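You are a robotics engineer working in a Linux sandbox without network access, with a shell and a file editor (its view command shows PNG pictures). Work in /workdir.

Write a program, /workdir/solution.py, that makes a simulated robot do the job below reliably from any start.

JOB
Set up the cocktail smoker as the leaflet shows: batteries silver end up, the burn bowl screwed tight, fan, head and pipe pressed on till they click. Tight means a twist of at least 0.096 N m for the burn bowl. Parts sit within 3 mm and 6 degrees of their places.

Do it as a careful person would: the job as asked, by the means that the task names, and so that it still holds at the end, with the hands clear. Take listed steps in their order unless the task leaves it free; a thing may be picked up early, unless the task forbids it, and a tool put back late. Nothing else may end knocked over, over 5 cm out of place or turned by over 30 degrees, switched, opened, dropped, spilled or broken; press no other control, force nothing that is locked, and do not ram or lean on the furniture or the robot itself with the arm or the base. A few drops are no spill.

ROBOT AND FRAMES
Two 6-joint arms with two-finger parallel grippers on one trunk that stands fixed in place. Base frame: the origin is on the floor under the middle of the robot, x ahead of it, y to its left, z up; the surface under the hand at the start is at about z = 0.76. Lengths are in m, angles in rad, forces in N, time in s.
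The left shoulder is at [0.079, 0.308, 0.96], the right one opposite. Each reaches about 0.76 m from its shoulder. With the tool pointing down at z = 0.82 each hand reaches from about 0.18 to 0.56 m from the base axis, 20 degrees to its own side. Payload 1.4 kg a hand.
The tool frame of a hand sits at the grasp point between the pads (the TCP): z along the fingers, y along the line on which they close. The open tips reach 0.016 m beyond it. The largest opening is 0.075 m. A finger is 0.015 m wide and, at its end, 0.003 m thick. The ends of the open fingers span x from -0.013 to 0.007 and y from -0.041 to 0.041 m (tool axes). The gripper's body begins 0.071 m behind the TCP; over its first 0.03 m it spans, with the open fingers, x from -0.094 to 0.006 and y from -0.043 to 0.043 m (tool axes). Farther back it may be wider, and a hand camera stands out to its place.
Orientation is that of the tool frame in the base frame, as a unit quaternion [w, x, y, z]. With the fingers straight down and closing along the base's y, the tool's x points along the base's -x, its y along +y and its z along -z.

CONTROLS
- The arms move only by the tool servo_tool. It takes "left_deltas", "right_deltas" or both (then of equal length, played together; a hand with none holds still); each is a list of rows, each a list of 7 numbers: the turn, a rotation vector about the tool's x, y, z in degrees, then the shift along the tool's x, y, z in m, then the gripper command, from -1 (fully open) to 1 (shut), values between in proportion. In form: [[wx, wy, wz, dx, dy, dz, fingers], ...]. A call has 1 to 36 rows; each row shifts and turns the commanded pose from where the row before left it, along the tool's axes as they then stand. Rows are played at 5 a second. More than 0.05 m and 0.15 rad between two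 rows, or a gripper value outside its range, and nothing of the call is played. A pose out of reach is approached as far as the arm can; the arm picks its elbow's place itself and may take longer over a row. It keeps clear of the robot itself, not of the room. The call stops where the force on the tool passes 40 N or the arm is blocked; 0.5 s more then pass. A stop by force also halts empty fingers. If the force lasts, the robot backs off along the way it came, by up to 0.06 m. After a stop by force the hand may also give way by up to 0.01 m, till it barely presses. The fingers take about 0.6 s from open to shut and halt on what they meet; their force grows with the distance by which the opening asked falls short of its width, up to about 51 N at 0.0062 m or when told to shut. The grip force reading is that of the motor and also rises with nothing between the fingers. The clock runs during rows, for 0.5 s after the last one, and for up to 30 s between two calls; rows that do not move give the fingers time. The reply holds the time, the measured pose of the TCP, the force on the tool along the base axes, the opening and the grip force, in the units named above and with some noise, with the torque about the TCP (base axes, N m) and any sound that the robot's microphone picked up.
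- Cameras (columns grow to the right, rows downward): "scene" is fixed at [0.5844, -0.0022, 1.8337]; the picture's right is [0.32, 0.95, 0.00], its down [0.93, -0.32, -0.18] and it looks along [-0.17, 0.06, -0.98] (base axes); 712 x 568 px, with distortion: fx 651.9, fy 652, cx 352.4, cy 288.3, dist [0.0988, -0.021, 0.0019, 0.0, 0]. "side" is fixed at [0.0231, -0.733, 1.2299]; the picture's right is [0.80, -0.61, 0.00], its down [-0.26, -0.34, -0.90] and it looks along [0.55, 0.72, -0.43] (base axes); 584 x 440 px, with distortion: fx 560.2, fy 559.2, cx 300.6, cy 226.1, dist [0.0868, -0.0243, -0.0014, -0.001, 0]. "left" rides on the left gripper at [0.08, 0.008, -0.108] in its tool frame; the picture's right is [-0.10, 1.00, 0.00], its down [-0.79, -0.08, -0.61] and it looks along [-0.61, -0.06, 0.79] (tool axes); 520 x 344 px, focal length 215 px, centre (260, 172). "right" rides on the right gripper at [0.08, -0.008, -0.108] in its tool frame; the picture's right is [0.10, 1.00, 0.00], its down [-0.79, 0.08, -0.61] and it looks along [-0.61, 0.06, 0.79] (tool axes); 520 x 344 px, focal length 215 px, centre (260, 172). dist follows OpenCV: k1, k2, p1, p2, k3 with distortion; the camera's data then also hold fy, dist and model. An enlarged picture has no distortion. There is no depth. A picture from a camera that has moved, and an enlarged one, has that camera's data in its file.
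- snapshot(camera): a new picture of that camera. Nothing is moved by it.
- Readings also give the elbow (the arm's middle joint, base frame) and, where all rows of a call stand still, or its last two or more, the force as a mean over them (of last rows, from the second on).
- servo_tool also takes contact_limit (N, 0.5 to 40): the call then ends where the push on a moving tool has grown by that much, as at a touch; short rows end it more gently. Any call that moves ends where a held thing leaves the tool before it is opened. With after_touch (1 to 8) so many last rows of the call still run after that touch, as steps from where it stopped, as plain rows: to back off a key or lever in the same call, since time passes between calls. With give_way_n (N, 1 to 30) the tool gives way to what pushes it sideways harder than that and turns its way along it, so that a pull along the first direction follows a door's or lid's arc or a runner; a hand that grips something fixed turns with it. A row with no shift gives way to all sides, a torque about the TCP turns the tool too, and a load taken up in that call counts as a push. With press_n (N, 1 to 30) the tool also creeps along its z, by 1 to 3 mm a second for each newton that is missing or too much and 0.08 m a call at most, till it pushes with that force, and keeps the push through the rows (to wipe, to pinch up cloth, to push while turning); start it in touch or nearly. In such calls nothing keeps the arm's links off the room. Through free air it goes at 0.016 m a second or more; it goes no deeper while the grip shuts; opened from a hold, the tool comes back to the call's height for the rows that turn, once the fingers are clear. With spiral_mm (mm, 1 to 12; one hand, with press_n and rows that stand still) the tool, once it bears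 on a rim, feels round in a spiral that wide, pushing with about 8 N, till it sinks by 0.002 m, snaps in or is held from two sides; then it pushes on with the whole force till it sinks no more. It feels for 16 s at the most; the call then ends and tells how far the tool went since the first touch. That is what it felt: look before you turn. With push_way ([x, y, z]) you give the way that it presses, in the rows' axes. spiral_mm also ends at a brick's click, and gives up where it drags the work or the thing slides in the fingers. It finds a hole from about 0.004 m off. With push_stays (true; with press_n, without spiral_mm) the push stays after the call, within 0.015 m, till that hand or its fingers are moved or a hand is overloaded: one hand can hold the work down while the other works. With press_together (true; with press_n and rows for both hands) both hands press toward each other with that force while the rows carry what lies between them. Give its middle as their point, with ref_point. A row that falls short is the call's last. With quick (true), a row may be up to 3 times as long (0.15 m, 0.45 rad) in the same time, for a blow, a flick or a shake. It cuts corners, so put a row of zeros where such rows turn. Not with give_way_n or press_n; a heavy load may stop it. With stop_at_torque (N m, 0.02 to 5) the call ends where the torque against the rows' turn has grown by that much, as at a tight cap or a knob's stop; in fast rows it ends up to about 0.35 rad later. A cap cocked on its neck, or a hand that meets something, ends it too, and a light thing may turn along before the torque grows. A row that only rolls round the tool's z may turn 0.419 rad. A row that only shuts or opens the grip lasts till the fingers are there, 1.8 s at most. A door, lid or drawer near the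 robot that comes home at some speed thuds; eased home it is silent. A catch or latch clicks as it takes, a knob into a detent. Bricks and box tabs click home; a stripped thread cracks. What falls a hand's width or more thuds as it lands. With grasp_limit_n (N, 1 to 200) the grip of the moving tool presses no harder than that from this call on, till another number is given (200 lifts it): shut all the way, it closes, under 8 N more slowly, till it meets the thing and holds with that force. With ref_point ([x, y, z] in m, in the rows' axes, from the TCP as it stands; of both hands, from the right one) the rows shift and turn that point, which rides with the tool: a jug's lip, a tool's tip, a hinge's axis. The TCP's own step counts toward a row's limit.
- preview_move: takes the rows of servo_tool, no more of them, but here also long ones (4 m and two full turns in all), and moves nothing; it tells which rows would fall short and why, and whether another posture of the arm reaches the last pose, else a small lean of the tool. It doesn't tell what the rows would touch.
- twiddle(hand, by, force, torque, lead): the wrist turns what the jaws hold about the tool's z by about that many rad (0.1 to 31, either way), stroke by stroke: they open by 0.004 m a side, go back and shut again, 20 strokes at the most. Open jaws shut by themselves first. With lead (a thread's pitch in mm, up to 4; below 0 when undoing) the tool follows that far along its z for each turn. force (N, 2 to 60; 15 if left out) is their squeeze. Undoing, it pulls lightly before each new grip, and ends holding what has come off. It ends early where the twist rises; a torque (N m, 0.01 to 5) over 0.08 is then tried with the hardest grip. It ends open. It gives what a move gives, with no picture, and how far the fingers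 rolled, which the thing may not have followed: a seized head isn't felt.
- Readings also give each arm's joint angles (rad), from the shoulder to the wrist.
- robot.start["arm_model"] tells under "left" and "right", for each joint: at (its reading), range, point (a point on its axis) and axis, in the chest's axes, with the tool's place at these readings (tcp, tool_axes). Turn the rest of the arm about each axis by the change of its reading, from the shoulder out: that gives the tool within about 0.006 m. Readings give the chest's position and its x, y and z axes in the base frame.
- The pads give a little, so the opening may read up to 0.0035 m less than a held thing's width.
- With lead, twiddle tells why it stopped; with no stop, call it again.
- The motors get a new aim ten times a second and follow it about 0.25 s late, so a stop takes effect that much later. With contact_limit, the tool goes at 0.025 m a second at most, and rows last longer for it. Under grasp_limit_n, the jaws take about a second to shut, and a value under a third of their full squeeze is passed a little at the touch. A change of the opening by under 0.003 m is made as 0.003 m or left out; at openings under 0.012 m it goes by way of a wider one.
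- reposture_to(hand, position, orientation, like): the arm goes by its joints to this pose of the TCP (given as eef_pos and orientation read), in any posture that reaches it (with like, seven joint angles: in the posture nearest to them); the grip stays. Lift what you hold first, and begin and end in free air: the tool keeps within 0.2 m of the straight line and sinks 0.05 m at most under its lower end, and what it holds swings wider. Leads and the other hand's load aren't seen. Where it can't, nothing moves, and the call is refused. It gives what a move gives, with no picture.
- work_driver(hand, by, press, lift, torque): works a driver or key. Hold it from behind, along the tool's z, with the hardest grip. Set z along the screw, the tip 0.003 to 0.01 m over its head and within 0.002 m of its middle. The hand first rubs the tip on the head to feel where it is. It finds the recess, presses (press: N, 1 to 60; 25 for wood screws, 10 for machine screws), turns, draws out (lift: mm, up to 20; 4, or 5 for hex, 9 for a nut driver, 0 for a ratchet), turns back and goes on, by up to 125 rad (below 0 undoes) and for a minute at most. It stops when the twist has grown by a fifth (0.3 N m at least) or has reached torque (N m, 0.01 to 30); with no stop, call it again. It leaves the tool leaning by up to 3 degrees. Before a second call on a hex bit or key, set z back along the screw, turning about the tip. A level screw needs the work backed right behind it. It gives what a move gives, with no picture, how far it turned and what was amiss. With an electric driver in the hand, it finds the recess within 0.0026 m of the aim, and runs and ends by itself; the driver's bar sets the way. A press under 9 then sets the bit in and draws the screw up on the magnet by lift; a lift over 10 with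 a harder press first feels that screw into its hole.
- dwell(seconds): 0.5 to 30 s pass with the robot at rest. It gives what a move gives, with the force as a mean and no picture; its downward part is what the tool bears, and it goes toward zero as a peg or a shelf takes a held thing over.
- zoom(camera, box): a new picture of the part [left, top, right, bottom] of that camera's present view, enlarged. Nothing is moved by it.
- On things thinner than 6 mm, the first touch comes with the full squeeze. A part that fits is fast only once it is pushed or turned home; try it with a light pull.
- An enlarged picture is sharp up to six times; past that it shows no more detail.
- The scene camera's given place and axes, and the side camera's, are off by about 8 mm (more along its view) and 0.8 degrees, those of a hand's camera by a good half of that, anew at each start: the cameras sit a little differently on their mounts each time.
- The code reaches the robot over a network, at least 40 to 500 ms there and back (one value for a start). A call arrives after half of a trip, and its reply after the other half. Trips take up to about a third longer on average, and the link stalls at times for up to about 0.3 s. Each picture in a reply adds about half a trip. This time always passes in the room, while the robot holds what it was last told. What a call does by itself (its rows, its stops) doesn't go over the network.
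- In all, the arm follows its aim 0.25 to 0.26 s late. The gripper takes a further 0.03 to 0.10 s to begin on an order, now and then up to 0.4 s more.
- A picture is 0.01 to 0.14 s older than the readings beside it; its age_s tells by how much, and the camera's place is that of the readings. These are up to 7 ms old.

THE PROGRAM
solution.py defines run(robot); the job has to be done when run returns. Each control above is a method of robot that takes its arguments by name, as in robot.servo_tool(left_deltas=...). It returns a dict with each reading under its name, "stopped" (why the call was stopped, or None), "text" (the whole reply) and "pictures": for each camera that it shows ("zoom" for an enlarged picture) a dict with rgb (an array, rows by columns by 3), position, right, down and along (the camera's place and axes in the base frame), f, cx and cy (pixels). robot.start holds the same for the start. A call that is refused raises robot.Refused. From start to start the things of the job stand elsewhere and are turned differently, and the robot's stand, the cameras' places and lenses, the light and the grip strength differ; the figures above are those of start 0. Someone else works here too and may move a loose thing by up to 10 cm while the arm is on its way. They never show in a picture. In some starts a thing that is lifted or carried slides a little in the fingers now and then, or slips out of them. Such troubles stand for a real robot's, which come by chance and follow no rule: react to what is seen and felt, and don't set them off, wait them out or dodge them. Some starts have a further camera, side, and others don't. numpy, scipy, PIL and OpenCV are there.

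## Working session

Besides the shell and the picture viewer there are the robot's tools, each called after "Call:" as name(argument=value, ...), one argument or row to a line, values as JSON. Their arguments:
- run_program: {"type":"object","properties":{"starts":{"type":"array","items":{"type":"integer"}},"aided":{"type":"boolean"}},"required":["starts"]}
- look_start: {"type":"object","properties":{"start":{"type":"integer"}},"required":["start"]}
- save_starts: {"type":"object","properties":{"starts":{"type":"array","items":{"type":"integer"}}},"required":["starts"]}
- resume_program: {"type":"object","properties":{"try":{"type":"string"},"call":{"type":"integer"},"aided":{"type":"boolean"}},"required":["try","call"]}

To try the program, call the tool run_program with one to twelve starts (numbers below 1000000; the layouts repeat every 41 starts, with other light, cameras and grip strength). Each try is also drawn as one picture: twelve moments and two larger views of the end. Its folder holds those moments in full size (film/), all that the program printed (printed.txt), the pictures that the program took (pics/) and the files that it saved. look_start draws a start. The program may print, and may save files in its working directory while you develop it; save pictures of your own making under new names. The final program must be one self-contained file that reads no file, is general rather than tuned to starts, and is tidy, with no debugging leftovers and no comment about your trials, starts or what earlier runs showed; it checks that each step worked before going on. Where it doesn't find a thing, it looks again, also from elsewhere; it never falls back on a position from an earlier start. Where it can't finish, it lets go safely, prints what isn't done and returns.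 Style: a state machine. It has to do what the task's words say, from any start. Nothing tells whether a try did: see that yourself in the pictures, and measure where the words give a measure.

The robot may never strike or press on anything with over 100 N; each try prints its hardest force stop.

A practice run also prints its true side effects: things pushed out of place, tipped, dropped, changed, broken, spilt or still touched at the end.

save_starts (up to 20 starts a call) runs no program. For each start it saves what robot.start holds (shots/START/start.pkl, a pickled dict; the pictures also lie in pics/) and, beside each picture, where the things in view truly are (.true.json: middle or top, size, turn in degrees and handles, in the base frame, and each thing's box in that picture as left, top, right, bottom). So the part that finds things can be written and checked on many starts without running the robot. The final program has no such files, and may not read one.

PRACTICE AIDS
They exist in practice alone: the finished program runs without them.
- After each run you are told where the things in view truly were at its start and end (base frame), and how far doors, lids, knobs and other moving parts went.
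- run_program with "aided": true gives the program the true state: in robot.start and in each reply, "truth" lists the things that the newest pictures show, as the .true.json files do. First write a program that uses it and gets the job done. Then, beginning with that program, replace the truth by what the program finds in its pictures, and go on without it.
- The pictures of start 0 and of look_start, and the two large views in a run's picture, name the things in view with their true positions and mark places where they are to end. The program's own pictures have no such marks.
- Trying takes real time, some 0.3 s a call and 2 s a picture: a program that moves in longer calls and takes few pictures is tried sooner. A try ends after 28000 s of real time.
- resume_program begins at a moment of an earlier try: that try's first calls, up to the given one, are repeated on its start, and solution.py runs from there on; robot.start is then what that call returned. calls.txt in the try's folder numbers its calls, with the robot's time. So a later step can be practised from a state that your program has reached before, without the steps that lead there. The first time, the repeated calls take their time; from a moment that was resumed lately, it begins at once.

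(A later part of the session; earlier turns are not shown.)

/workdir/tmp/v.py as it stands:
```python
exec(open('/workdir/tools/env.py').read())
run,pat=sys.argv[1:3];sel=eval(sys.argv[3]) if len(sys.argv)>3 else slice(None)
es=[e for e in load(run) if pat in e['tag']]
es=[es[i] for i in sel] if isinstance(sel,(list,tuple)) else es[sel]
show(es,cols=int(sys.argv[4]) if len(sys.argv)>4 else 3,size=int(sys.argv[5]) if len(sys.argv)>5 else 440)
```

View /workdir/runs/022_start3/film.png

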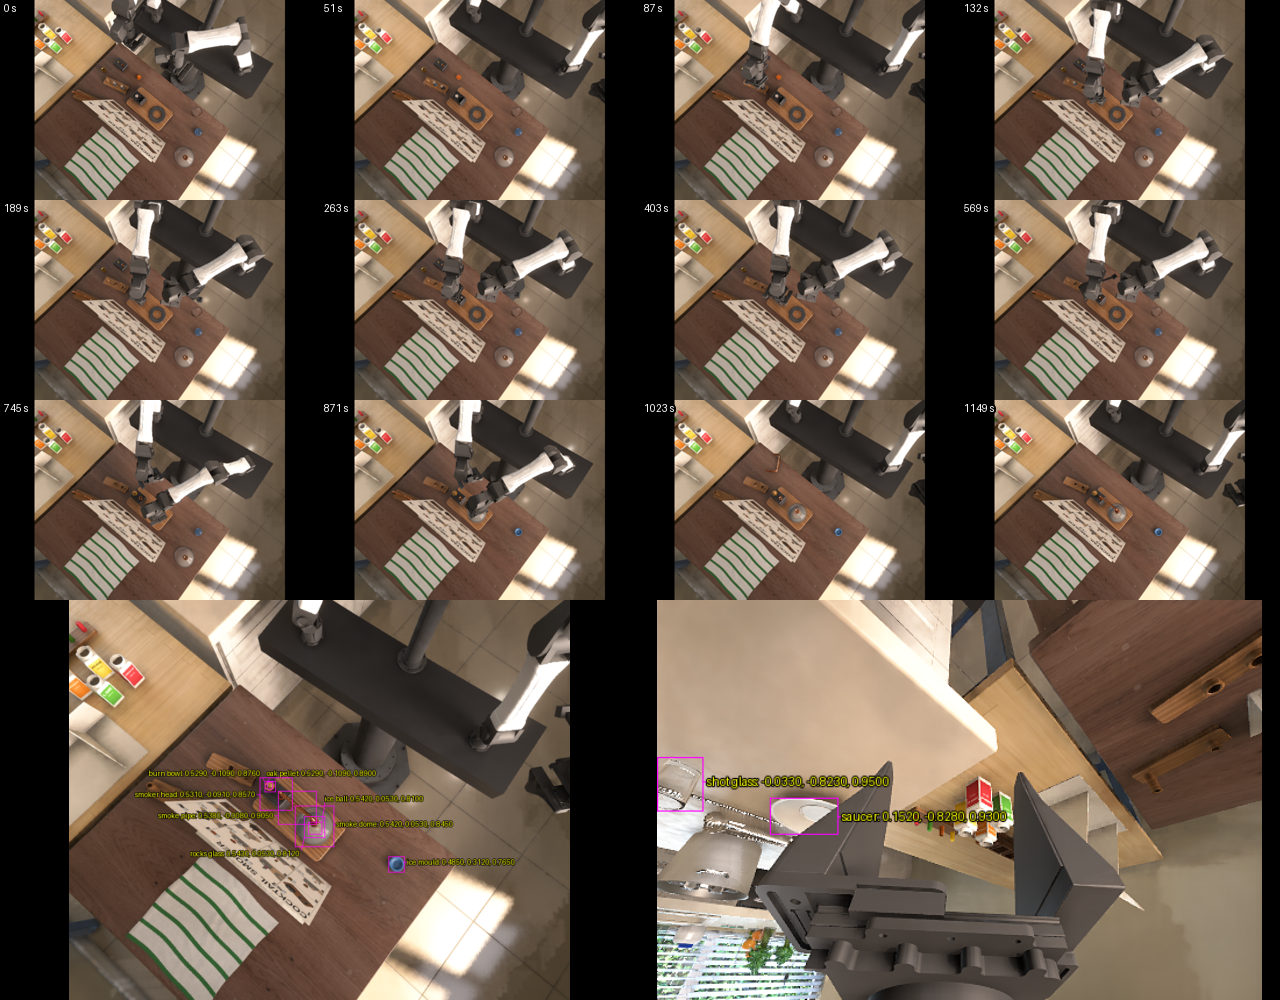

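```bash
cd /workdir; cut -c1-200 runs/022_start3/log.txt | grep -v "^    play" | head -330
```

```text
== find ['first battery'] t 0.0 real 0 call 0
  spot Search(span=360, step=6, grain=5, least=0.5) 0.82 361 [540.72  -0.8  759.69] -95
  set board [540.72  -0.8  760.  ] -94.8
  spot Search(span=360, step=8, grain=4, least=0.55) 0.71 308 [ 542.07 -260.89  758.43] -80
  spot Search(span=360, step=8, grain=4, least=0.5) 0.77 102 [ 712.33 -346.37  760.13] 101
  spot Search(span=360, step=12, grain=3, least=0.55) 0.78 158 [ 416.95 -317.48  760.12] -94
  spot Search(span=36, step=12, grain=1.5, least=0.6) 0.87 168 [ 414.88 -178.02  760.03] -2
  spot Search(span=1, step=1, grain=1.5, least=0.55) 0.81 112 [ 508.55 -382.77  759.38] -0
  spot Search(span=1, step=1, grain=2, least=0.6) 0.82 106 [487.39 320.16 758.83] 0
  spot Search(span=1, step=1, grain=3, least=0.45) 0.86 122 [653.54 316.26 760.62] -0
  spot Search(span=1, step=1, grain=2, least=0.42) 0.63 139 [402.39 242.94 757.97] -0
== calibrate ['first battery'] t 7.2 real 28 call 11
  fingers left 0.76 349 [0.4 -0.2 -0.1 deg | 2.6 -4.1 -2.2 mm] sd [0.1 0.1 0.1 deg | 0.1 0.0 0.1 mm]
  fingers right 0.81 384 [-0.4 -0.6 -0.3 deg | 0.3 -3.4 3.5 mm] sd [0.1 0.1 0.1 deg | 0.1 0.0 0.1 mm]
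== approach ['first battery'] t 81.6 real 123 call 63
  plan ('right', '4.6', '(14 30)', '(39 30)') None
  locate first battery 0.71 73 moved [0.4 -0.5 -0.4 deg | 2.2 3.2 -2.5 mm] 1
  locate first battery 0.74 83 moved [0.5 -0.6 -0.4 deg | 2.0 1.0 0.5 mm] 1
== grasp ['first battery'] t 89.8 real 135 call 67
  settle True [ 0.39  0.92 -1.08]
  grip (0, 35) 13.1 33.7
== carry ['first battery'] t 100.0 real 150 call 72
== align ['first battery'] t 108.6 real 165 call 74
  set board [537.02  31.59 759.68] -90.8
  locate first battery 0.77 133 moved [-1.0 -0.2 -0.3 deg | 1.3 -1.4 0.6 mm] goal [-0.6 -0.6 39.5 deg | 2.3 -1.0 57.1 mm] 2
  settle True [ 0.52 -1.14 -0.96]
  locate first battery 0.77 132 moved [-0.3 0.1 -0.1 deg | 0.4 -0.6 0.1 mm] goal [-0.5 -0.2 38.9 deg | 1.8 0.3 38.8 mm] 2
  settle True [0.58 0.68 0.7 ]
  locate first battery 0.80 133 moved [-0.2 -0.1 0.2 deg | -0.3 0.1 -0.2 mm] goal [-0.2 0.0 39.2 deg | -1.0 0.5 40.2 mm] 2
  settle True [ 0.88 -1.43  1.25]
  locate first battery 0.77 133 moved [-0.0 0.0 -0.0 deg | 0.2 -0.2 0.0 mm] goal [0.2 0.2 39.1 deg | 1.6 0.9 41.0 mm] 2
  settle True [-0.48  0.46  0.49]
  locate first battery 0.79 133 moved [0.0 -0.0 0.0 deg | 0.2 0.1 -0.2 mm] goal [0.2 0.1 39.2 deg | -0.3 -0.3 40.0 mm] 2
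== insert ['first battery'] t 141.9 real 237 call 114
== press ['first battery'] t 149.5 real 248 call 116
== release ['first battery'] t 156.8 real 264 call 120
  grip (22.2,) 22.0 0.0
== check ['first battery'] t 160.1 real 268 call 122
  grip (75.0,) 74.7 0.0
  locate first battery 0.72 99 moved [1.2 0.4 0.0 deg | 0.1 0.5 0.1 mm] goal [1.2 0.4 0.0 deg | 0.1 0.5 0.1 mm] 2
== approach ['second battery'] t 161.9 real 276 call 131
  plan ('right', '4.8', '(14 25)', '(19 25)') None
  locate second battery 0.79 82 moved [-0.3 -0.9 -1.0 deg | 5.7 0.1 -2.6 mm] 1
  locate second battery 0.78 82 moved [1.1 -0.7 -0.1 deg | 1.1 1.5 -0.2 mm] 1
== grasp ['second battery'] t 171.9 real 286 call 135
  settle True [-0.59 -0.87 -0.53]
  grip (0, 35) 12.8 31.9
== carry ['second battery'] t 184.3 real 301 call 141
== align ['second battery'] t 188.4 real 308 call 142
  set board [537.98  29.81 758.9 ] -90.6
  locate second battery 0.76 137 moved [-0.5 0.1 -0.2 deg | 0.9 -0.2 0.9 mm] goal [-0.6 -0.0 18.7 deg | -1.9 -4.7 59.9 mm] 2
  settle True [ 0.41  0.43 -0.  ]
  locate second battery 0.80 151 moved [-0.1 -0.3 0.0 deg | -1.8 -0.7 -0.3 mm] goal [-0.1 -0.4 18.5 deg | -1.9 -0.8 39.4 mm] 2
  settle True [-0.79  0.89 -1.45]
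  locate second battery 0.80 151 moved [-0.1 -0.0 0.0 deg | 0.1 -0.3 -0.4 mm] goal [-0.2 -0.1 18.5 deg | -0.7 -1.1 37.9 mm] 2
  settle True [-0.31  0.   -1.11]
  locate second battery 0.81 151 moved [0.2 0.1 0.1 deg | -0.2 0.2 0.2 mm] goal [0.1 -0.1 18.3 deg | -0.3 -0.1 38.8 mm] 2
== insert ['second battery'] t 212.3 real 359 call 173
== press ['second battery'] t 220.2 real 374 call 175
== release ['second battery'] t 227.3 real 390 call 179
  grip (22.2,) 22.7 0.2
== check ['second battery'] t 230.9 real 396 call 181
  grip (75.0,) 75.1 0.0
  locate second battery 0.72 100 moved [0.3 0.4 0.0 deg | 0.3 -0.1 -0.2 mm] goal [0.3 0.4 0.0 deg | 0.3 -0.1 -0.2 mm] 2
== approach ['fan'] t 232.7 real 405 call 190
  plan ('right', '3.8', '(22 25)', '(19 25)') None
  locate fan 0.83 153 moved [-0.5 -0.0 -0.8 deg | 2.9 -1.1 -1.4 mm] 1
  locate fan 0.80 151 moved [-0.5 0.1 -0.0 deg | 0.4 0.1 -1.2 mm] 1
== grasp ['fan'] t 243.5 real 417 call 194
  settle True [-0.39  0.09 -1.94]
  grip (0, 45) 31.1 44.7
== carry ['fan'] t 253.6 real 433 call 199
== align ['fan'] t 259.9 real 447 call 201
  set board [537.38  29.74 758.75] -90.7
  locate fan 0.72 178 moved [-0.3 0.1 0.6 deg | 0.0 -0.3 0.0 mm] goal [-0.7 -0.2 89.5 deg | 0.2 -1.4 32.2 mm] 2
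  settle True [-2.12  0.5  -2.95]
  locate fan 0.65 182 moved [-0.1 -0.2 0.2 deg | -0.6 1.4 0.2 mm] goal [-0.3 -0.1 89.8 deg | -1.9 -2.7 13.7 mm] 2
  settle True [0.27 0.57 1.62]
  locate fan 0.70 183 moved [0.1 0.2 0.2 deg | -0.7 1.1 0.3 mm] goal [0.1 0.4 89.9 deg | -1.6 -0.4 18.4 mm] 2
  settle True [-0.56  0.66 -1.19]
  locate fan 0.69 184 moved [-0.0 -0.1 -0.1 deg | -0.1 -0.2 -0.3 mm] goal [0.1 -0.3 89.8 deg | -0.4 -0.6 15.1 mm] 2
== insert ['fan'] t 287.7 real 519 call 234
== press ['fan'] t 294.3 real 531 call 236
   !! right None ['heard: snap']
== release ['fan'] t 305.9 real 563 call 242
  grip (40,) 40.1 0.1
== check ['fan'] t 309.4 real 569 call 244
  grip (75.0,) 75.1 0.0
  locate fan 0.76 267 moved [0.2 -0.3 -18.2 deg | -0.3 -0.2 -1.1 mm] goal [0.2 -0.3 -18.2 deg | -0.3 -0.2 -1.1 mm] 2
== approach ['head'] t 310.9 real 577 call 253
  plan ('right', '4.6', '(21 30)', '(19 30)') None
  locate head 0.85 153 moved [0.0 -0.7 -0.1 deg | 5.3 4.4 -2.1 mm] 1
  locate head 0.88 159 moved [-0.1 -0.4 0.2 deg | 0.3 0.4 -0.3 mm] 1
== grasp ['head'] t 321.6 real 589 call 257
  settle True [-0.4  -0.26 -0.5 ]
  grip (0, 60) 16.7 57.0
== carry ['head'] t 333.7 real 608 call 263
== align ['head'] t 339.3 real 624 call 264
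  set board [538.73  30.26 758.8 ] -90.8
  locate head 0.64 207 moved [-1.0 -1.3 -0.3 deg | -1.6 0.1 1.0 mm] goal [-1.1 -1.5 -0.2 deg | -4.2 -6.4 29.6 mm] 2
  settle True [1.99 0.28 0.64]
  locate head 0.69 217 moved [0.2 0.1 0.4 deg | -1.2 -1.8 -1.6 mm] goal [0.2 0.2 0.6 deg | -1.5 0.2 12.1 mm] 2
  settle True [-0.36 -1.36 -3.09]
  locate head 0.63 220 moved [0.2 0.5 -0.0 deg | -0.3 0.6 1.3 mm] goal [-0.3 0.3 -0.1 deg | 1.1 0.2 11.2 mm] 2
  settle True [-0.67 -1.4  -0.63]
  locate head 0.62 218 moved [-0.1 -0.1 0.1 deg | -0.1 -0.1 -0.2 mm] goal [-0.1 -0.3 -0.1 deg | 1.3 -0.8 12.2 mm] 2
  settle True [ 0.17 -0.29  1.82]
  locate head 0.59 219 moved [-0.0 0.1 -0.1 deg | -0.1 -0.2 0.1 mm] goal [-0.1 0.1 -0.2 deg | 0.2 0.0 14.9 mm] 2
== insert ['head'] t 375.7 real 753 call 305
  locate head 0.61 216 moved [0.5 0.5 0.5 deg | -0.2 0.5 0.2 mm] goal [0.5 0.9 0.4 deg | -0.1 0.3 4.2 mm] 2
== press ['head'] t 381.0 real 775 call 314
   !! right None ['heard: snap']
== release ['head'] t 396.3 real 816 call 320
  grip (26,) 26.6 0.0
== check ['head'] t 399.9 real 822 call 322
  grip (75.0,) 74.5 0.0
  locate head 0.68 251 moved [0.3 0.1 0.2 deg | -0.1 0.3 -1.4 mm] goal [0.3 0.1 0.2 deg | -0.1 0.3 -1.4 mm] 2
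== approach ['bowl'] t 401.5 real 832 call 331
  plan ('right', '2.4', '(-6 25)', '(29 25)') None
  locate bowl 0.76 117 moved [-1.9 0.3 -1.8 deg | 2.3 -9.5 -4.2 mm] 1
  locate bowl 0.78 119 moved [-0.8 0.4 0.0 deg | -1.1 -0.2 0.7 mm] 1
== grasp ['bowl'] t 413.3 real 846 call 335
  settle True [0.41 1.24 0.23]
  grip (0, 35) 26.3 33.0
== carry ['bowl'] t 423.9 real 862 call 340
== align ['bowl'] t 429.1 real 874 call 341
  set board [536.92  29.18 759.52] -90.8
  locate bowl 0.65 153 moved [-1.0 0.6 -0.1 deg | -0.4 0.8 1.2 mm] goal [-1.7 -0.3 128.7 deg | -4.7 -3.4 33.4 mm] 2
  settle True [ 0.75 -1.33 -0.59]
  locate bowl 0.72 164 moved [0.2 0.1 0.8 deg | -0.1 2.7 0.1 mm] goal [0.2 0.5 128.7 deg | -0.8 -0.9 15.3 mm] 2
  settle True [ 0.44  0.2  -0.83]
  locate bowl 0.70 163 moved [0.1 0.1 0.0 deg | -0.0 -0.1 0.1 mm] goal [0.0 -0.1 128.7 deg | -0.1 0.5 15.1 mm] 2
== insert ['bowl'] t 446.9 real 923 call 365
== thread ['bowl'] t 451.8 real 931 call 366
  locate bowl 0.76 177 moved [0.2 -0.0 0.3 deg | 0.5 0.2 0.6 mm] goal [-0.0 0.1 77.7 deg | -0.1 -0.1 2.3 mm] 2
== screw ['bowl'] t 456.1 real 959 call 375
  grip (36.9,) 37.1 0.0
  grip (0, 18) 26.8 15.9
== screw ['bowl'] t 475.5 real 1003 call 379
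  grip (36.9,) 36.5 0.0
  grip (0, 18) 26.8 15.9
== screw ['bowl'] t 492.2 real 1046 call 383
  grip (36.9,) 36.7 0.0
  grip (0, 18) 26.6 15.9
== screw ['bowl'] t 507.6 real 1085 call 387
  grip (36.9,) 37.4 0.1
  grip (0, 18) 26.3 15.4
== screw ['bowl'] t 523.8 real 1127 call 391
  grip (36.9,) 37.1 0.2
  grip (0, 18) 26.3 15.9
== screw ['bowl'] t 538.5 real 1166 call 395
  grip (36.9,) 36.9 0.1
  grip (0, 18) 26.3 16.1
== screw ['bowl'] t 555.0 real 1214 call 399
  grip (36.9,) 37.1 0.0
  grip (0, 18) 26.5 15.6
== screw ['bowl'] t 569.5 real 1258 call 403
  grip (36.9,) 37.3 0.1
  grip (0, 18) 26.6 15.7
== screw ['bowl'] t 585.8 real 1307 call 407
  grip (36.9,) 36.4 0.0
  grip (0, 18) 26.6 15.1
   !! right stopped in row 3 (right hand): the torque grew by the amount asked; the commanded pose is now the measured one ['stopped in row 3 (right hand): the torque grew by the amount asked; the com
== tighten ['bowl'] t 594.9 real 1326 call 411
  grip (36.9,) 36.5 0.1
  grip (0, 26) 26.1 22.0
   !! right stopped in row 6 (right hand): the torque grew by the amount asked; the commanded pose is now the measured one ['stopped in row 6 (right hand): the torque grew by the amount asked; the com
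== tighten ['bowl'] t 604.3 real 1350 call 415
  grip (36.9,) 37.1 0.1
  grip (0, 26) 25.9 22.1
   !! right stopped in row 4 (right hand): the torque grew by the amount asked; the commanded pose is now the measured one ['stopped in row 4 (right hand): the torque grew by the amount asked; the com
== tighten ['bowl'] t 611.7 real 1364 call 419
  grip (36.9,) 37.4 0.1
  grip (0, 26) 26.1 22.2
   !! right stopped in row 4 (right hand): the torque grew by the amount asked; the commanded pose is now the measured one ['stopped in row 4 (right hand): the torque grew by the amount asked; the com
== release ['bowl'] t 618.8 real 1380 call 423
  grip (34.9,) 35.3 0.1
== check ['bowl'] t 622.1 real 1385 call 425
  grip (75.0,) 75.1 0.0
  locate bowl 0.76 196 moved [-1.0 0.1 -0.1 deg | 0.1 -0.1 -0.7 mm] goal [-1.0 0.1 -0.1 deg | 0.1 -0.1 -0.7 mm] 2
== approach ['pellet'] t 623.7 real 1395 call 434
  plan ('right', '4.2', '(14 30)', '(29 30)') None
  locate pellet 0.83 49 moved [-0.5 -1.0 -1.2 deg | 6.3 -0.9 -2.1 mm] 1
  locate pellet 0.85 46 moved [0.1 -0.8 -0.2 deg | 1.5 0.6 -0.4 mm] 1
== grasp ['pellet'] t 634.4 real 1407 call 438
  settle False [ 2.37 -0.01  3.79]
  grip (0, 20) 14.0 16.3
== carry ['pellet'] t 649.5 real 1429 call 445
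== align ['pellet'] t 654.3 real 1438 call 446
  set board [537.71  28.51 759.29] -91.1
  locate pellet 0.87 89 moved [-0.2 -0.8 0.0 deg | 0.2 -0.2 -0.0 mm] goal [-0.4 -0.8 28.4 deg | -2.4 -3.9 36.7 mm] 2
  settle True [ 0.92  1.96 -0.14]
  locate pellet 0.86 96 moved [-0.0 -0.5 0.5 deg | -2.1 -0.1 -0.4 mm] goal [0.2 -0.8 29.2 deg | -3.8 -0.2 20.4 mm] 2
  settle True [ 0.44 -0.2  -0.01]
  locate pellet 0.89 95 moved [0.1 0.0 0.0 deg | 0.0 0.0 0.2 mm] goal [-0.2 0.0 29.0 deg | 0.2 0.5 21.2 mm] 2
== insert ['pellet'] t 671.8 real 1483 call 470
== press ['pellet'] t 678.7 real 1495 call 472
== release ['pellet'] t 683.6 real 1509 call 475
  grip (23.1,) 23.0 0.1
== check ['pellet'] t 686.9 real 1514 call 477
  grip (75.0,) 74.7 0.1
  locate pellet 0.90 62 moved [-0.2 1.1 0.0 deg | 0.5 -0.4 -0.6 mm] goal [-0.2 1.1 0.0 deg | 0.5 -0.4 -0.6 mm] 2
== approach ['glass'] t 688.6 real 1523 call 486
  plan ('left', '2.3', '(4 20)', '(-21 20)') None
  locate glass 0.85 139 moved [0.5 0.9 0.4 deg | -2.6 2.7 -3.1 mm] 1
  locate glass 0.86 140 moved [-0.2 0.1 -0.4 deg | -0.2 -2.1 -1.1 mm] 1
== grasp ['glass'] t 699.7 real 1536 call 490
  settle True [0.64 0.84 0.26]
  grip (0, 20) 55.3 16.3
== carry ['glass'] t 713.2 real 1555 call 496
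== align ['glass'] t 720.7 real 1571 call 498
  set board [544.99  24.45 760.23] -91.0
  locate glass 0.66 216 moved [0.2 1.3 -0.0 deg | -0.1 0.3 3.4 mm] goal [-1.4 2.1 69.6 deg | -7.1 -13.4 26.9 mm] 2
  settle True [-0.09  0.6  -3.13]
  locate glass 0.76 178 moved [0.3 -0.7 0.0 deg | 1.5 0.1 -1.6 mm] goal [0.8 -0.3 70.2 deg | -0.2 1.4 8.8 mm] 2
  settle True [0.5  0.08 0.57]
  locate glass 0.73 177 moved [0.1 0.0 0.2 deg | -0.7 0.4 -0.1 mm] goal [0.1 -0.1 70.1 deg | -0.7 -0.0 14.0 mm] 2
== insert ['glass'] t 738.3 real 1622 call 522
== release ['glass'] t 743.3 real 1631 call 523
  grip (65,) 65.3 0.0
== check ['glass'] t 747.0 real 1637 call 525
  grip (75.0,) 75.1 0.0
  locate glass 0.73 224 moved [0.3 0.5 0.0 deg | -0.7 1.2 -0.0 mm] goal [0.3 0.5 0.0 deg | -0.7 1.2 -0.0 mm] 2
== approach ['ice'] t 748.5 real 1646 call 534
  plan ('left', '3.1', '(4 25)', '(-21 25)') None
  locate ice 0.89 44 moved [-0.0 1.1 -0.1 deg | -3.0 -0.0 -2.3 mm] 1
  locate ice 0.93 42 moved [-0.4 1.4 -0.6 deg | -2.1 -1.6 1.1 mm] 1
== grasp ['ice'] t 759.2 real 1659 call 538
  settle True [ 0.16 -0.81  1.04]
  grip (0, 15) 39.1 9.7
== carry ['ice'] t 770.6 real 1675 call 543
== align ['ice'] t 777.2 real 1687 call 545
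  set board [541.35  27.03 761.72] -90.6
  locate ice 0.73 72 moved [0.1 -0.0 0.0 deg | -0.4 -0.9 -0.4 mm] goal [0.4 -0.3 69.2 deg | 2.5 1.3 30.1 mm] 2
  settle True [ 0.06  1.9  -1.69]
  locate ice 0.70 71 moved [-0.6 -0.7 -0.8 deg | 2.4 -2.3 1.0 mm] goal [0.1 -1.4 68.4 deg | 1.1 1.4 6.4 mm] 2
  settle True [0.5  0.12 0.54]
  locate ice 0.70 70 moved [-0.2 -0.1 -0.1 deg | 0.6 0.1 0.4 mm] goal [0.3 -1.6 67.9 deg | -0.0 1.0 8.0 mm] 2
  settle True [-0.93  0.39 -0.57]
  locate ice 0.75 71 moved [0.0 -0.1 -0.1 deg | 0.2 -0.3 -0.6 mm] goal [0.2 -1.5 67.9 deg | -0.0 -0.9 5.8 mm] 2
== insert ['ice'] t 804.6 real 1748 call 578
== release ['ice'] t 808.8 real 1751 call 579
  grip (44,) 43.9 0.1
== check ['ice'] t 812.8 real 1759 call 581
  grip (75.0,) 75.1 0.0
  locate ice 0.71 96 moved [-0.3 -0.3 0.2 deg | -0.9 -1.5 -1.5 mm] goal [-0.3 -0.3 0.2 deg | -0.9 -1.5 -39.5 mm] 2
== approach ['dome'] t 814.4 real 1768 call 590
  plan ('left', '3.3', '(4 35)', '(-21 35)') None
  locate dome 0.76 103 moved [0.4 -0.7 0.1 deg | 13.2 -0.2 -0.5 mm] 1
  locate dome 0.76 107 moved [-1.1 -0.2 -0.9 deg | 1.1 -5.5 -0.0 mm] 1
== grasp ['dome'] t 824.2 real 1778 call 594
  settle True [ 1.1  -0.42  1.48]
  grip (0, 45) 22.7 44.9
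== carry ['dome'] t 836.6 real 1798 call 600
== align ['dome'] t 843.4 real 1816 call 602
  board left 0.11 0.60 226 [-0.1 0.2 0.1 deg | -0.8 -0.1 3.6 mm] sd [0.64 0.78 1.21]
  set board [537.05  33.76 760.25] -90.7
  locate dome 0.63 25 moved [-1.5 6.0 -0.8 deg | -12.4 -2.5 -4.3 mm] goal [-5.4 4.8 68.5 deg | 2.8 -11.6 76.7 mm] 1
  settle True [-1.95  0.1  -2.51]
  locate dome 0.49 173 moved [1.7 -3.2 1.2 deg | 2.8 6.4 0.8 mm] goal [3.4 -1.6 70.2 deg | -5.0 3.0 11.8 mm] 2
  settle True [-0.26 -0.64  2.17]
  board left 0.012 0.58 292 [-0.1 0.1 0.5 deg | 3.0 1.9 3.1 mm] sd [0.31 0.4  0.42]
  locate dome 0.72 159 moved [-0.1 -2.5 -0.7 deg | 0.9 -2.1 2.7 mm] goal [1.4 -2.4 69.0 deg | 2.9 -0.1 18.4 mm] 2
  settle True [ 0.99  1.25 -0.77]
  locate dome 0.67 173 moved [-0.2 0.2 0.0 deg | -0.7 -0.1 -0.6 mm] goal [-0.2 0.1 69.3 deg | -1.4 0.3 12.1 mm] 2
  settle True [ 0.23  0.21 -0.03]
  locate dome 0.64 172 moved [0.1 0.1 -0.0 deg | -0.1 0.4 -0.3 mm] goal [-0.0 0.1 69.4 deg | -0.6 0.3 13.2 mm] 2
== insert ['dome'] t 885.1 real 1929 call 647
== release ['dome'] t 890.1 real 1937 call 648
  grip (32,) 32.8 0.0
== check ['dome'] t 893.5 real 1943 call 650
  grip (75.0,) 75.1 0.0
  locate dome 0.66 174 moved [-0.4 -0.7 0.4 deg | -0.4 -1.9 -0.3 mm] goal [-0.4 -0.7 0.4 deg | -0.4 -1.9 -0.3 mm] 2
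== approach ['pipe'] t 895.0 real 1952 call 659
  plan ('right', '9.9', '(-4 52)', '(-1 40)') ('relay', array([27.  , -3.21, 81.83]), '(-35 67)')
  locate pipe 0.74 98 moved [1.8 0.1 1.2 deg | -7.8 4.9 -4.6 mm] 1
  locate pipe 0.75 97 moved [0.2 0.9 -1.5 deg | -4.8 0.6 -0.1 mm] 1
== grasp ['pipe'] t 910.9 real 1970 call 663
  settle True [-0.75 -0.88  0.22]
  grip (0, 60) 8.8 56.9
== hand_over ['pipe'] t 925.3 real 1992 call 670
  locate pipe 0.72 137 moved [0.5 0.4 1.2 deg | 3.4 -0.3 -6.2 mm] 1
  locate pipe 0.71 128 moved [1.2 -0.9 -1.0 deg | 1.8 3.1 -0.9 mm] 1
  settle True [-0.25 -0.53 -1.69]
  grip (0, 60) 9.5 57.2
  grip (23.9,) 23.8 0.1
== carry ['pipe'] t 965.5 real 2062 call 684
== align ['pipe'] t 976.4 real 2082 call 686
  set board [543.52  26.83 762.53] -90.6
  locate pipe 0.58 168 moved [4.3 -3.7 3.2 deg | 4.3 3.3 2.8 mm] goal [3.2 -3.6 2.9 deg | -1.2 -6.1 30.8 mm] 2
  settle True [-0.01 -0.09 -0.49]
  locate pipe 0.67 172 moved [2.7 -0.5 0.3 deg | -5.2 -2.0 -1.0 mm] goal [2.3 -0.3 -0.1 deg | -5.1 -2.0 17.5 mm] 2
== put_down ['pipe'] t 988.4 real 2112 call 703
  grip (19.9,) 20.3 0.0
== approach ['pipe'] t 1012.8 real 2159 call 709
  plan ('right', '13.6', '(30 30)', '(-1 40)') ('relay', array([27.  , -3.21, 81.83]), '(-20 30)')
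  locate pipe 0.47 154 moved [-2.9 2.8 2.4 deg | 1.6 -7.7 -15.7 mm] 1
  locate pipe 0.43 156 moved [-1.5 -2.2 0.9 deg | 7.0 5.1 -2.4 mm] 1
== lost ['pipe'] t 1029.2 real 2186 call 714
== find ['pipe'] t 1029.2 real 2186 call 714
  spot Search(span=360, step=5, grain=2, least=0.55) 0.58 104 [484.94  63.95 778.58] 90
  spot Search(span=360, step=5, grain=2, least=0.55) 0.57 172 [ 371.7  -248.16  757.82] -148
  spot Search(span=360, step=5, grain=2, least=0.55) 0.69 172 [ 371.52 -248.32  757.67] 31
== approach ['pipe'] t 1033.8 real 2207 call 724
  plan ('right', '16.2', '(31 30)', '(-1 40)') ('relay', array([27.  , -3.21, 81.83]), '(-20 30)')
  locate pipe 0.62 163 moved [-0.4 -0.8 0.7 deg | 6.6 1.4 -5.3 mm] 1
  locate pipe 0.57 154 moved [-0.5 0.4 -0.3 deg | 4.1 2.7 -0.6 mm] 1
== grasp ['pipe'] t 1051.3 real 2227 call 728
  settle True [0.9  0.32 0.82]
  grip (0, 60) 8.6 56.7
== hand_over ['pipe'] t 1063.4 real 2242 call 734
  locate pipe 0.60 110 moved [0.4 -1.3 1.9 deg | -9.2 0.5 -6.6 mm] 1
  locate pipe 0.61 123 moved [-0.3 -0.1 -0.7 deg | 2.3 3.4 -3.4 mm] 1
  settle True [ 0.43  0.51 -1.84]
  grip (0, 60) 9.4 56.8
  grip (23.9,) 23.6 0.0
== carry ['pipe'] t 1086.8 real 2280 call 745
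== align ['pipe'] t 1098.7 real 2297 call 747
  set board [545.62  27.8  764.22] -90.4
  locate pipe 0.70 152 moved [0.5 -1.9 1.6 deg | -0.5 -1.7 -2.9 mm] goal [-0.1 -1.5 1.5 deg | 0.9 -7.8 28.6 mm] 2
  settle True [ 0.02 -1.48 -1.91]
  locate pipe 0.72 142 moved [0.6 -0.4 -0.4 deg | -1.0 -0.4 0.6 mm] goal [0.3 -0.3 -0.6 deg | 0.4 -0.3 17.6 mm] 2
== insert ['pipe'] t 1110.0 real 2326 call 764
== press ['pipe'] t 1116.7 real 2339 call 766
   !! left None ['heard: snap']
== release ['pipe'] t 1128.4 real 2375 call 772
  grip (17.9,) 18.4 0.1
== check ['pipe'] t 1131.9 real 2379 call 774
  grip (75.0,) 74.5 0.0
  locate pipe 0.69 166 moved [-1.1 -0.7 0.8 deg | 0.5 -0.3 -7.5 mm] goal [-1.1 -0.7 0.8 deg | 0.5 -0.3 -7.5 mm] 2
```

```bash
cd /workdir && python tmp/v.py 022_start3 'pipe' '[2,3,4,5,12,13,14]' 4 480; grep -E "hand_over|carry left|align left|put_down|insert left|press left|release left" runs/022_start3/trace.txt | tail -52 | cut -c1-230
```

```text
634 align left 6 part [0.1 0.1 69.3 deg | -1.3 1.0 12.7 mm] lag [  3.   9.  -4. -20.   1.  -4.] way [-1  1  1 -1 -1 -1] sag [  7.  -2. -12. -17.   9.  -1.] F [-0.9, -0.8, -2.2] M [0.02, 0.02, -0.02] w 22.7
640 align left 6 part [-0.0 0.2 69.2 deg | -1.3 -0.3 12.7 mm] lag [  4.   8.  -3. -24.   2.  -3.] way [-1  1  1 -1 -1 -1] sag [  7.  -4. -12. -16.   8.  -0.] F [-1.1, 0.0, -0.5] M [-0.02, 0.0, 0.0] w 22.7
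641 align left 6 part [-0.0 0.1 69.2 deg | -0.3 0.1 10.3 mm] lag [  4.   6. -11. -13.   3.  -3.] way [-1  1  1 -1 -1 -1] sag [  8.  -4. -11. -18.   8.   0.] F [-0.1, 0.0, -1.3] M [-0.01, -0.02, 0.03] w 22.7
642 align left 6 part [-0.1 -0.1 69.4 deg | -0.2 0.2 13.5 mm] lag [  5.   9. -10. -15.   3.  -6.] way [-1  1  1 -1 -1 -1] sag [  8.  -6. -14. -14.   8.   1.] F [0.2, -1.3, -1.1] M [-0.01, 0.06, 0.05] w 22.7
648 insert left 10 part [-0.4 0.8 69.3 deg | -1.6 -3.3 -1.8 mm] lag [  3.  17.   4. -13.   1.  -6.] way [-1  1  1 -1 -1 -1] sag [  9.  -6. -15. -12.   8.  -0.] F [-1.1, 0.3, -1.0] M [-0.01, -0.05, 0.02] w 22.7
649 release left 3 part  lag [ 6.  8.  1. -8.  4. -3.] way [0 0 0 0 0 0] sag [  5.   5. -14.   4.   4.  -1.] F [-1.6, 0.5, -0.2] M [-0.02, -0.01, 0.04] w 32.8
650 release left 6 part  lag [  7.  -7. -13.   5.   5.   0.] way [ 0 -1 -1  1  0  0] sag [  5.   5. -14.   4.   4.  -1.] F [1.5, -0.8, 0.0] M [0.0, -0.01, -0.01] w 32.8
671 hand_over left 21 part  lag [ 25. -14.  12.   3.  13.  26.] way [-1 -1  1  1 -1 -1] sag [  5.   5. -14.   4.   4.  -1.] F [0.7, 0.7, 1.1] M [0.02, -0.03, 0.0] w 75.1
673 hand_over right 38 part [30.3 4.3 -43.1 deg | 46.1 -189.5 59.5 mm] lag [  3.  14. -19.   1.   4.   9.] way [ 1  1 -1  1  1  1] sag [-4. -7. -4. -1. -6.  1.] F [-1.5, -0.9, -1.2] M [0.04, -0.04, -0.03] w 8.8
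674 hand_over left 35 part  lag [ -1.  19.  14. -23.  -1.  -8.] way [ 1  1  1 -1  1 -1] sag [  5.   5. -14.   4.   4.  -1.] F [-0.2, -0.7, 0.8] M [0.03, 0.04, -0.03] w 24.3
676 hand_over left 5 part  lag [  2.  24. -13. -23.  -0.  -3.] way [-1  1  1 -1 -1 -1] sag [  5.   5. -14.   4.   4.  -1.] F [-0.9, 1.5, -0.5] M [0.03, -0.03, 0.02] w 24.3
678 hand_over left 7 part  lag [  1.  16.  -3. -12.  -8.  -2.] way [-1  1 -1 -1 -1 -1] sag [  5.   5. -14.   4.   4.  -1.] F [-0.7, 1.5, 0.6] M [0.04, 0.01, -0.03] w 24.3
679 hand_over left 6 part  lag [ 5. 26.  1. -9.  1. -3.] way [-1  1  1 -1 -1 -1] sag [  5.   5. -14.   4.   4.  -1.] F [-1.1, 0.7, 0.0] M [0.05, -0.02, 0.02] w 24.3
680 hand_over left 6 part  lag [ 3. 19. -1. -5. -0. -5.] way [-1  1  1 -1 -1 -1] sag [ 9. 11. -8. -3.  6.  1.] F [0.0, -0.7, 0.6] M [0.01, 0.01, 0.0] w 24.3
681 hand_over left 5 part  lag [  2.  24.  -7. -18.  -0.  -6.] way [-1  1 -1 -1 -1 -1] sag [ 9.  8. -7. -2.  5.  0.] F [-0.3, 1.2, 0.3] M [-0.01, -0.02, -0.01] w 24.3
682 hand_over left 3 part  lag [ 2. 20. -9.  2.  0. 17.] way [-1  1 -1 -1 -1 -1] sag [ 9.  8. -7. -2.  5.  0.] F [-0.2, 1.1, 1.3] M [0.29, -0.03, 0.01] w 9.5
683 hand_over right 3 part  lag [-3.  1. -7. -2. -6.  1.] way [0 0 0 0 0 0] sag [-4.  0. -7.  1. -3.  1.] F [0.5, 0.6, -1.4] M [-0.04, -0.03, 0.0] w 23.8
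684 hand_over right 9 part  lag [ -4. -15.  -5.  -2.  -7.  -2.] way [-1 -1 -1  1 -1 -1] sag [-4.  0. -7.  1. -3.  1.] F [-0.7, 1.0, -1.9] M [-0.01, -0.01, -0.02] w 23.8
686 carry left 29 part [-1.1 0.1 -0.2 deg | 1.4 -2.9 28.1 mm] lag [  2.   7.  12. -22.  11.  -8.] way [-1  1  1 -1 -1 -1] sag [ 9.  8. -7. -2.  5.  0.] F [0.7, -2.2, 0.2] M [-0.01, 0.06, -0.03] w 9.4
695 align left 7 part [-0.4 -0.0 -0.1 deg | 0.0 -1.4 16.8 mm] lag [  4.  22. -18.   1.   6.  -4.] way [-1  1 -1  1 -1 -1] sag [ 9.  8. -7. -2.  5.  0.] F [-4.2, 5.5, -2.2] M [0.0, -0.04, 0.05] w 9.4
696 align left 6 part [-0.2 0.1 0.1 deg | 0.6 -2.5 15.9 mm] lag [  0.  -2. -17.   1.  -1. -10.] way [-1 -1  1 -1 -1 -1] sag [ 9.  8. -7. -2.  5.  0.] F [1.0, -0.2, -0.6] M [-0.03, -0.03, 0.03] w 9.4
697 align left 6 part [-0.2 -0.3 0.0 deg | 0.7 -0.2 21.4 mm] lag [  2.  -9.  12. -18.   5. -11.] way [-1 -1  1 -1 -1 -1] sag [  6.  11. -17.   3.   5.  -4.] F [4.6, -3.8, 0.5] M [0.0, 0.01, 0.02] w 9.4
698 align left 6 part [-0.4 0.2 -0.4 deg | 0.1 -0.0 18.5 mm] lag [  3. -13.  10. -17.   8.  -3.] way [-1 -1  1 -1 -1 -1] sag [  6.   9. -12.  -2.   7.  -5.] F [2.1, -2.0, 1.2] M [-0.01, 0.02, 0.05] w 9.4
704 put_down right 19 part  lag [-3. -6. -2. 18.  2.  7.] way [-1 -1 -1  1  1  1] sag [-4.  0. -7.  1. -3.  1.] F [0.6, -0.5, -1.4] M [0.0, -0.01, 0.01] w 74.7
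706 put_down left 45 part [-51.5 -91.7 90.8 deg | 307.4 -159.9 -78.6 mm] lag [  8.  28. -17. -10.   3.   3.] way [ 1  1 -1 -1  1  1] sag [ 7.  5. -7. -6. 10. -2.] F [0.2, 1.7, 1.7] M [0.08, -0.01, -0.02] w 9.4
707 put_down left 10 part [-54.0 -95.4 88.0 deg | 318.2 -154.1 -75.1 mm] lag [  7.  51.   7.  68.  19. -15.] way [ 1  1 -1 -1  1  1] sag [ 7.  5. -7. -6. 10. -2.] F [-1.8, 2.3, 5.7] M [-0.01, 0.02, 0.0] w 9.4
708 put_down left 3 part  lag [ 8. 14. -6. 13.  8. -3.] way [0 0 0 0 0 0] sag [ 9.  8. -7. -2.  5.  0.] F [1.0, -0.7, -0.5] M [-0.07, -0.01, -0.01] w 20.3
709 put_down left 4 part  lag [ 9.  7. -2.  3.  5.  0.] way [0 0 1 0 0 0] sag [ 9.  8. -7. -2.  5.  0.] F [0.2, -0.5, -0.5] M [0.0, -0.01, -0.01] w 20.3
735 hand_over right 17 part [-17.1 -63.8 81.7 deg | 63.4 -197.3 74.6 mm] lag [  7.  -8. -10. -22.  10.   7.] way [ 1 -1 -1 -1  1  1] sag [-2. -5. -5. -1. -2.  6.] F [2.1, -0.9, -2.8] M [0.03, 0.04, 0.04] w 8.6
736 hand_over left 17 part  lag [ 10.  14.   5. -21.  10.  -1.] way [ 1  1 -1 -1  1  1] sag [ 9.  8. -7. -2.  5.  0.] F [-0.6, 0.0, -1.2] M [-0.05, 0.01, 0.0] w 24.3
738 hand_over left 5 part  lag [ 10.  16.   9. -13.   8.   7.] way [ 1  1  1 -1  1  1] sag [ 9.  8. -7. -2.  5.  0.] F [0.5, -0.2, 0.7] M [0.02, 0.02, -0.03] w 24.3
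740 hand_over left 7 part  lag [ 4. 20.  3. -9.  2. -5.] way [-1  1  1 -1 -1 -1] sag [ 9.  8. -7. -2.  5.  0.] F [0.6, -1.3, 0.7] M [-0.05, 0.03, 0.06] w 24.3
741 hand_over left 6 part  lag [ 8. 17. -1. -6.  8.  2.] way [-1  1  1 -1 -1 -1] sag [ 9.  8. -7. -2.  5.  0.] F [-0.6, 1.5, 0.5] M [-0.01, 0.01, 0.0] w 24.3
742 hand_over left 4 part  lag [ 11.  -6.  11. -13.   7.   5.] way [ 1 -1  1 -1  1  1] sag [10.  6. -7. -2.  9.  3.] F [1.2, -1.2, 0.3] M [0.01, 0.02, -0.01] w 24.3
743 hand_over left 3 part  lag [ 10.  -5.   8. -16.  -2.  19.] way [ 1 -1  1 -1  1  1] sag [10.  6. -7. -2.  9.  3.] F [1.9, -1.7, -0.3] M [0.04, -0.1, -0.18] w 9.4
744 hand_over right 3 part  lag [ 1. -1. -4. -4.  1.  2.] way [0 0 0 0 0 0] sag [-2. -5. -5. -1. -2.  6.] F [-0.2, 1.0, -0.6] M [-0.03, -0.02, 0.01] w 23.6
745 hand_over right 9 part  lag [ 4. -1.  7.  4. 11.  6.] way [ 1 -1  1  1  1  1] sag [-2. -5. -5. -1. -2.  6.] F [1.6, -0.3, 1.0] M [0.05, 0.02, 0.01] w 23.6
747 carry left 30 part [-0.6 0.4 0.0 deg | 0.4 -4.0 31.5 mm] lag [ -0. -12.   1. -19.  12.  -8.] way [-1 -1  1 -1  1 -1] sag [10.  6. -7. -2.  9.  3.] F [2.3, -3.4, 0.1] M [-0.04, 0.06, 0.02] w 9.4
756 align left 5 part [-0.7 0.3 0.5 deg | -1.0 -4.2 15.2 mm] lag [  2.  14.   1. -20.  12. -15.] way [-1  1  1 -1  1 -1] sag [10.  6. -7. -2.  9.  3.] F [-3.1, 2.8, -0.9] M [-0.08, 0.02, 0.04] w 9.4
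757 align left 6 part [-0.7 0.1 0.1 deg | -1.5 -3.1 14.1 mm] lag [  6.  -5. -18.  -4.  19.  -7.] way [-1 -1  1 -1  1 -1] sag [10.  6. -7. -2.  9.  3.] F [0.9, -0.5, -0.6] M [-0.07, 0.03, -0.03] w 9.4
758 align left 6 part [-0.0 0.0 -0.1 deg | 0.9 -0.9 19.5 mm] lag [  4.  -4. -12.  -5.  19.  -7.] way [-1 -1  1 -1  1 -1] sag [ 11.   9. -18.  -0.  13.  -2.] F [2.5, -3.0, 0.8] M [-0.03, 0.01, -0.02] w 9.4
759 align left 6 part [-0.3 0.1 -0.2 deg | 1.5 0.0 17.1 mm] lag [  4. -16.   4. -13.  22.  -6.] way [-1 -1  1 -1  1 -1] sag [ 10.   9. -18.  -0.  14.  -2.] F [1.7, -3.1, 0.4] M [-0.01, 0.02, 0.02] w 9.4
765 insert left 10 part [0.3 -0.4 -0.7 deg | -0.2 -2.2 6.2 mm] lag [  4.  12. -10.   9.   5.  -2.] way [-1 -1  1 -1  1 -1] sag [ 10.   4. -13.  -4.  15.  -2.] F [-1.6, 0.9, -0.7] M [-0.06, 0.01, 0.0] w 9.4
766 insert left 5 part [0.3 -0.1 -0.1 deg | 0.6 -0.8 5.8 mm] lag [  2.  28. -17.  -7.  17.   3.] way [-1  1 -1  1  1  1] sag [ 10.   4. -13.  -4.  15.  -2.] F [-2.0, 1.7, 0.4] M [0.0, 0.11, -0.01] w 9.4
767 press left 6 part [-0.2 0.3 -0.3 deg | 1.2 -0.4 3.4 mm] lag [  2.  36.   5.  22. -16.  17.] way [-1  1 -1  1  1  1] sag [ 10.   4. -13.  -4.  15.  -2.] F [-1.4, 2.2, 0.9] M [0.04, -0.06, -0.03] w 9.4
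768 press left 6 part [-0.5 0.2 -0.8 deg | 4.1 0.5 -1.7 mm] lag [  2.  50.  39.  43. -45.  32.] way [-1  1 -1  1  1  1] sag [ 10.   4. -13.  -4.  15.  -2.] F [0.4, -0.7, 6.5] M [0.2, -0.04, -0.03] w 9.4
769 press left 6 part [-0.3 -0.1 -1.0 deg | 5.0 -0.1 -4.7 mm] lag [  1.  88.  43.  77. -79.  43.] way [-1  1 -1  1  1  1] sag [ 10.   4. -13.  -4.  15.  -2.] F [-2.8, 1.9, 10.5] M [0.07, 0.06, -0.13] w 9.4
770 press left 6 part [-1.2 -0.4 0.7 deg | -0.4 -5.4 -13.3 mm] lag [   6.  121.   38.   98. -116.   23.] way [-1  1 -1  1  1  1] sag [ 10.   4. -13.  -4.  15.  -2.] F [-4.2, 1.8, 14.7] M [-0.09, 0.0, 0.06] w 9.4
771 press left 6 part [0.5 0.2 1.3 deg | -4.1 -2.9 -5.6 mm] lag [  2.  31. -18. -20.   1. -16.] way [-1  1 -1  1  1  1] sag [ 10.   4. -13.  -4.  15.  -2.] F [-1.3, -0.7, 4.3] M [-0.08, 0.23, 0.09] w 9.4
772 press left 6 part [-0.3 0.3 0.9 deg | -2.3 -3.0 -5.3 mm] lag [  3.  13. -15. -15.  -1. -23.] way [-1  1 -1  1 -1 -1] sag [ 10.   4. -13.  -4.  15.  -2.] F [-2.6, 3.7, -1.7] M [-0.15, -0.02, 0.05] w 9.4
773 release left 3 part  lag [ 7.  8. -9. -4.  8. -1.] way [0 0 0 0 0 0] sag [10.  6. -7. -2.  9.  3.] F [-0.6, 0.2, -0.4] M [0.02, 0.02, -0.01] w 18.4
774 release left 7 part  lag [10. -3. -1.  6. 12.  7.] way [ 1 -1  1  1  1  1] sag [10.  6. -7. -2.  9.  3.] F [3.2, -3.1, 0.2] M [-0.01, 0.0, -0.05] w 18.4
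```

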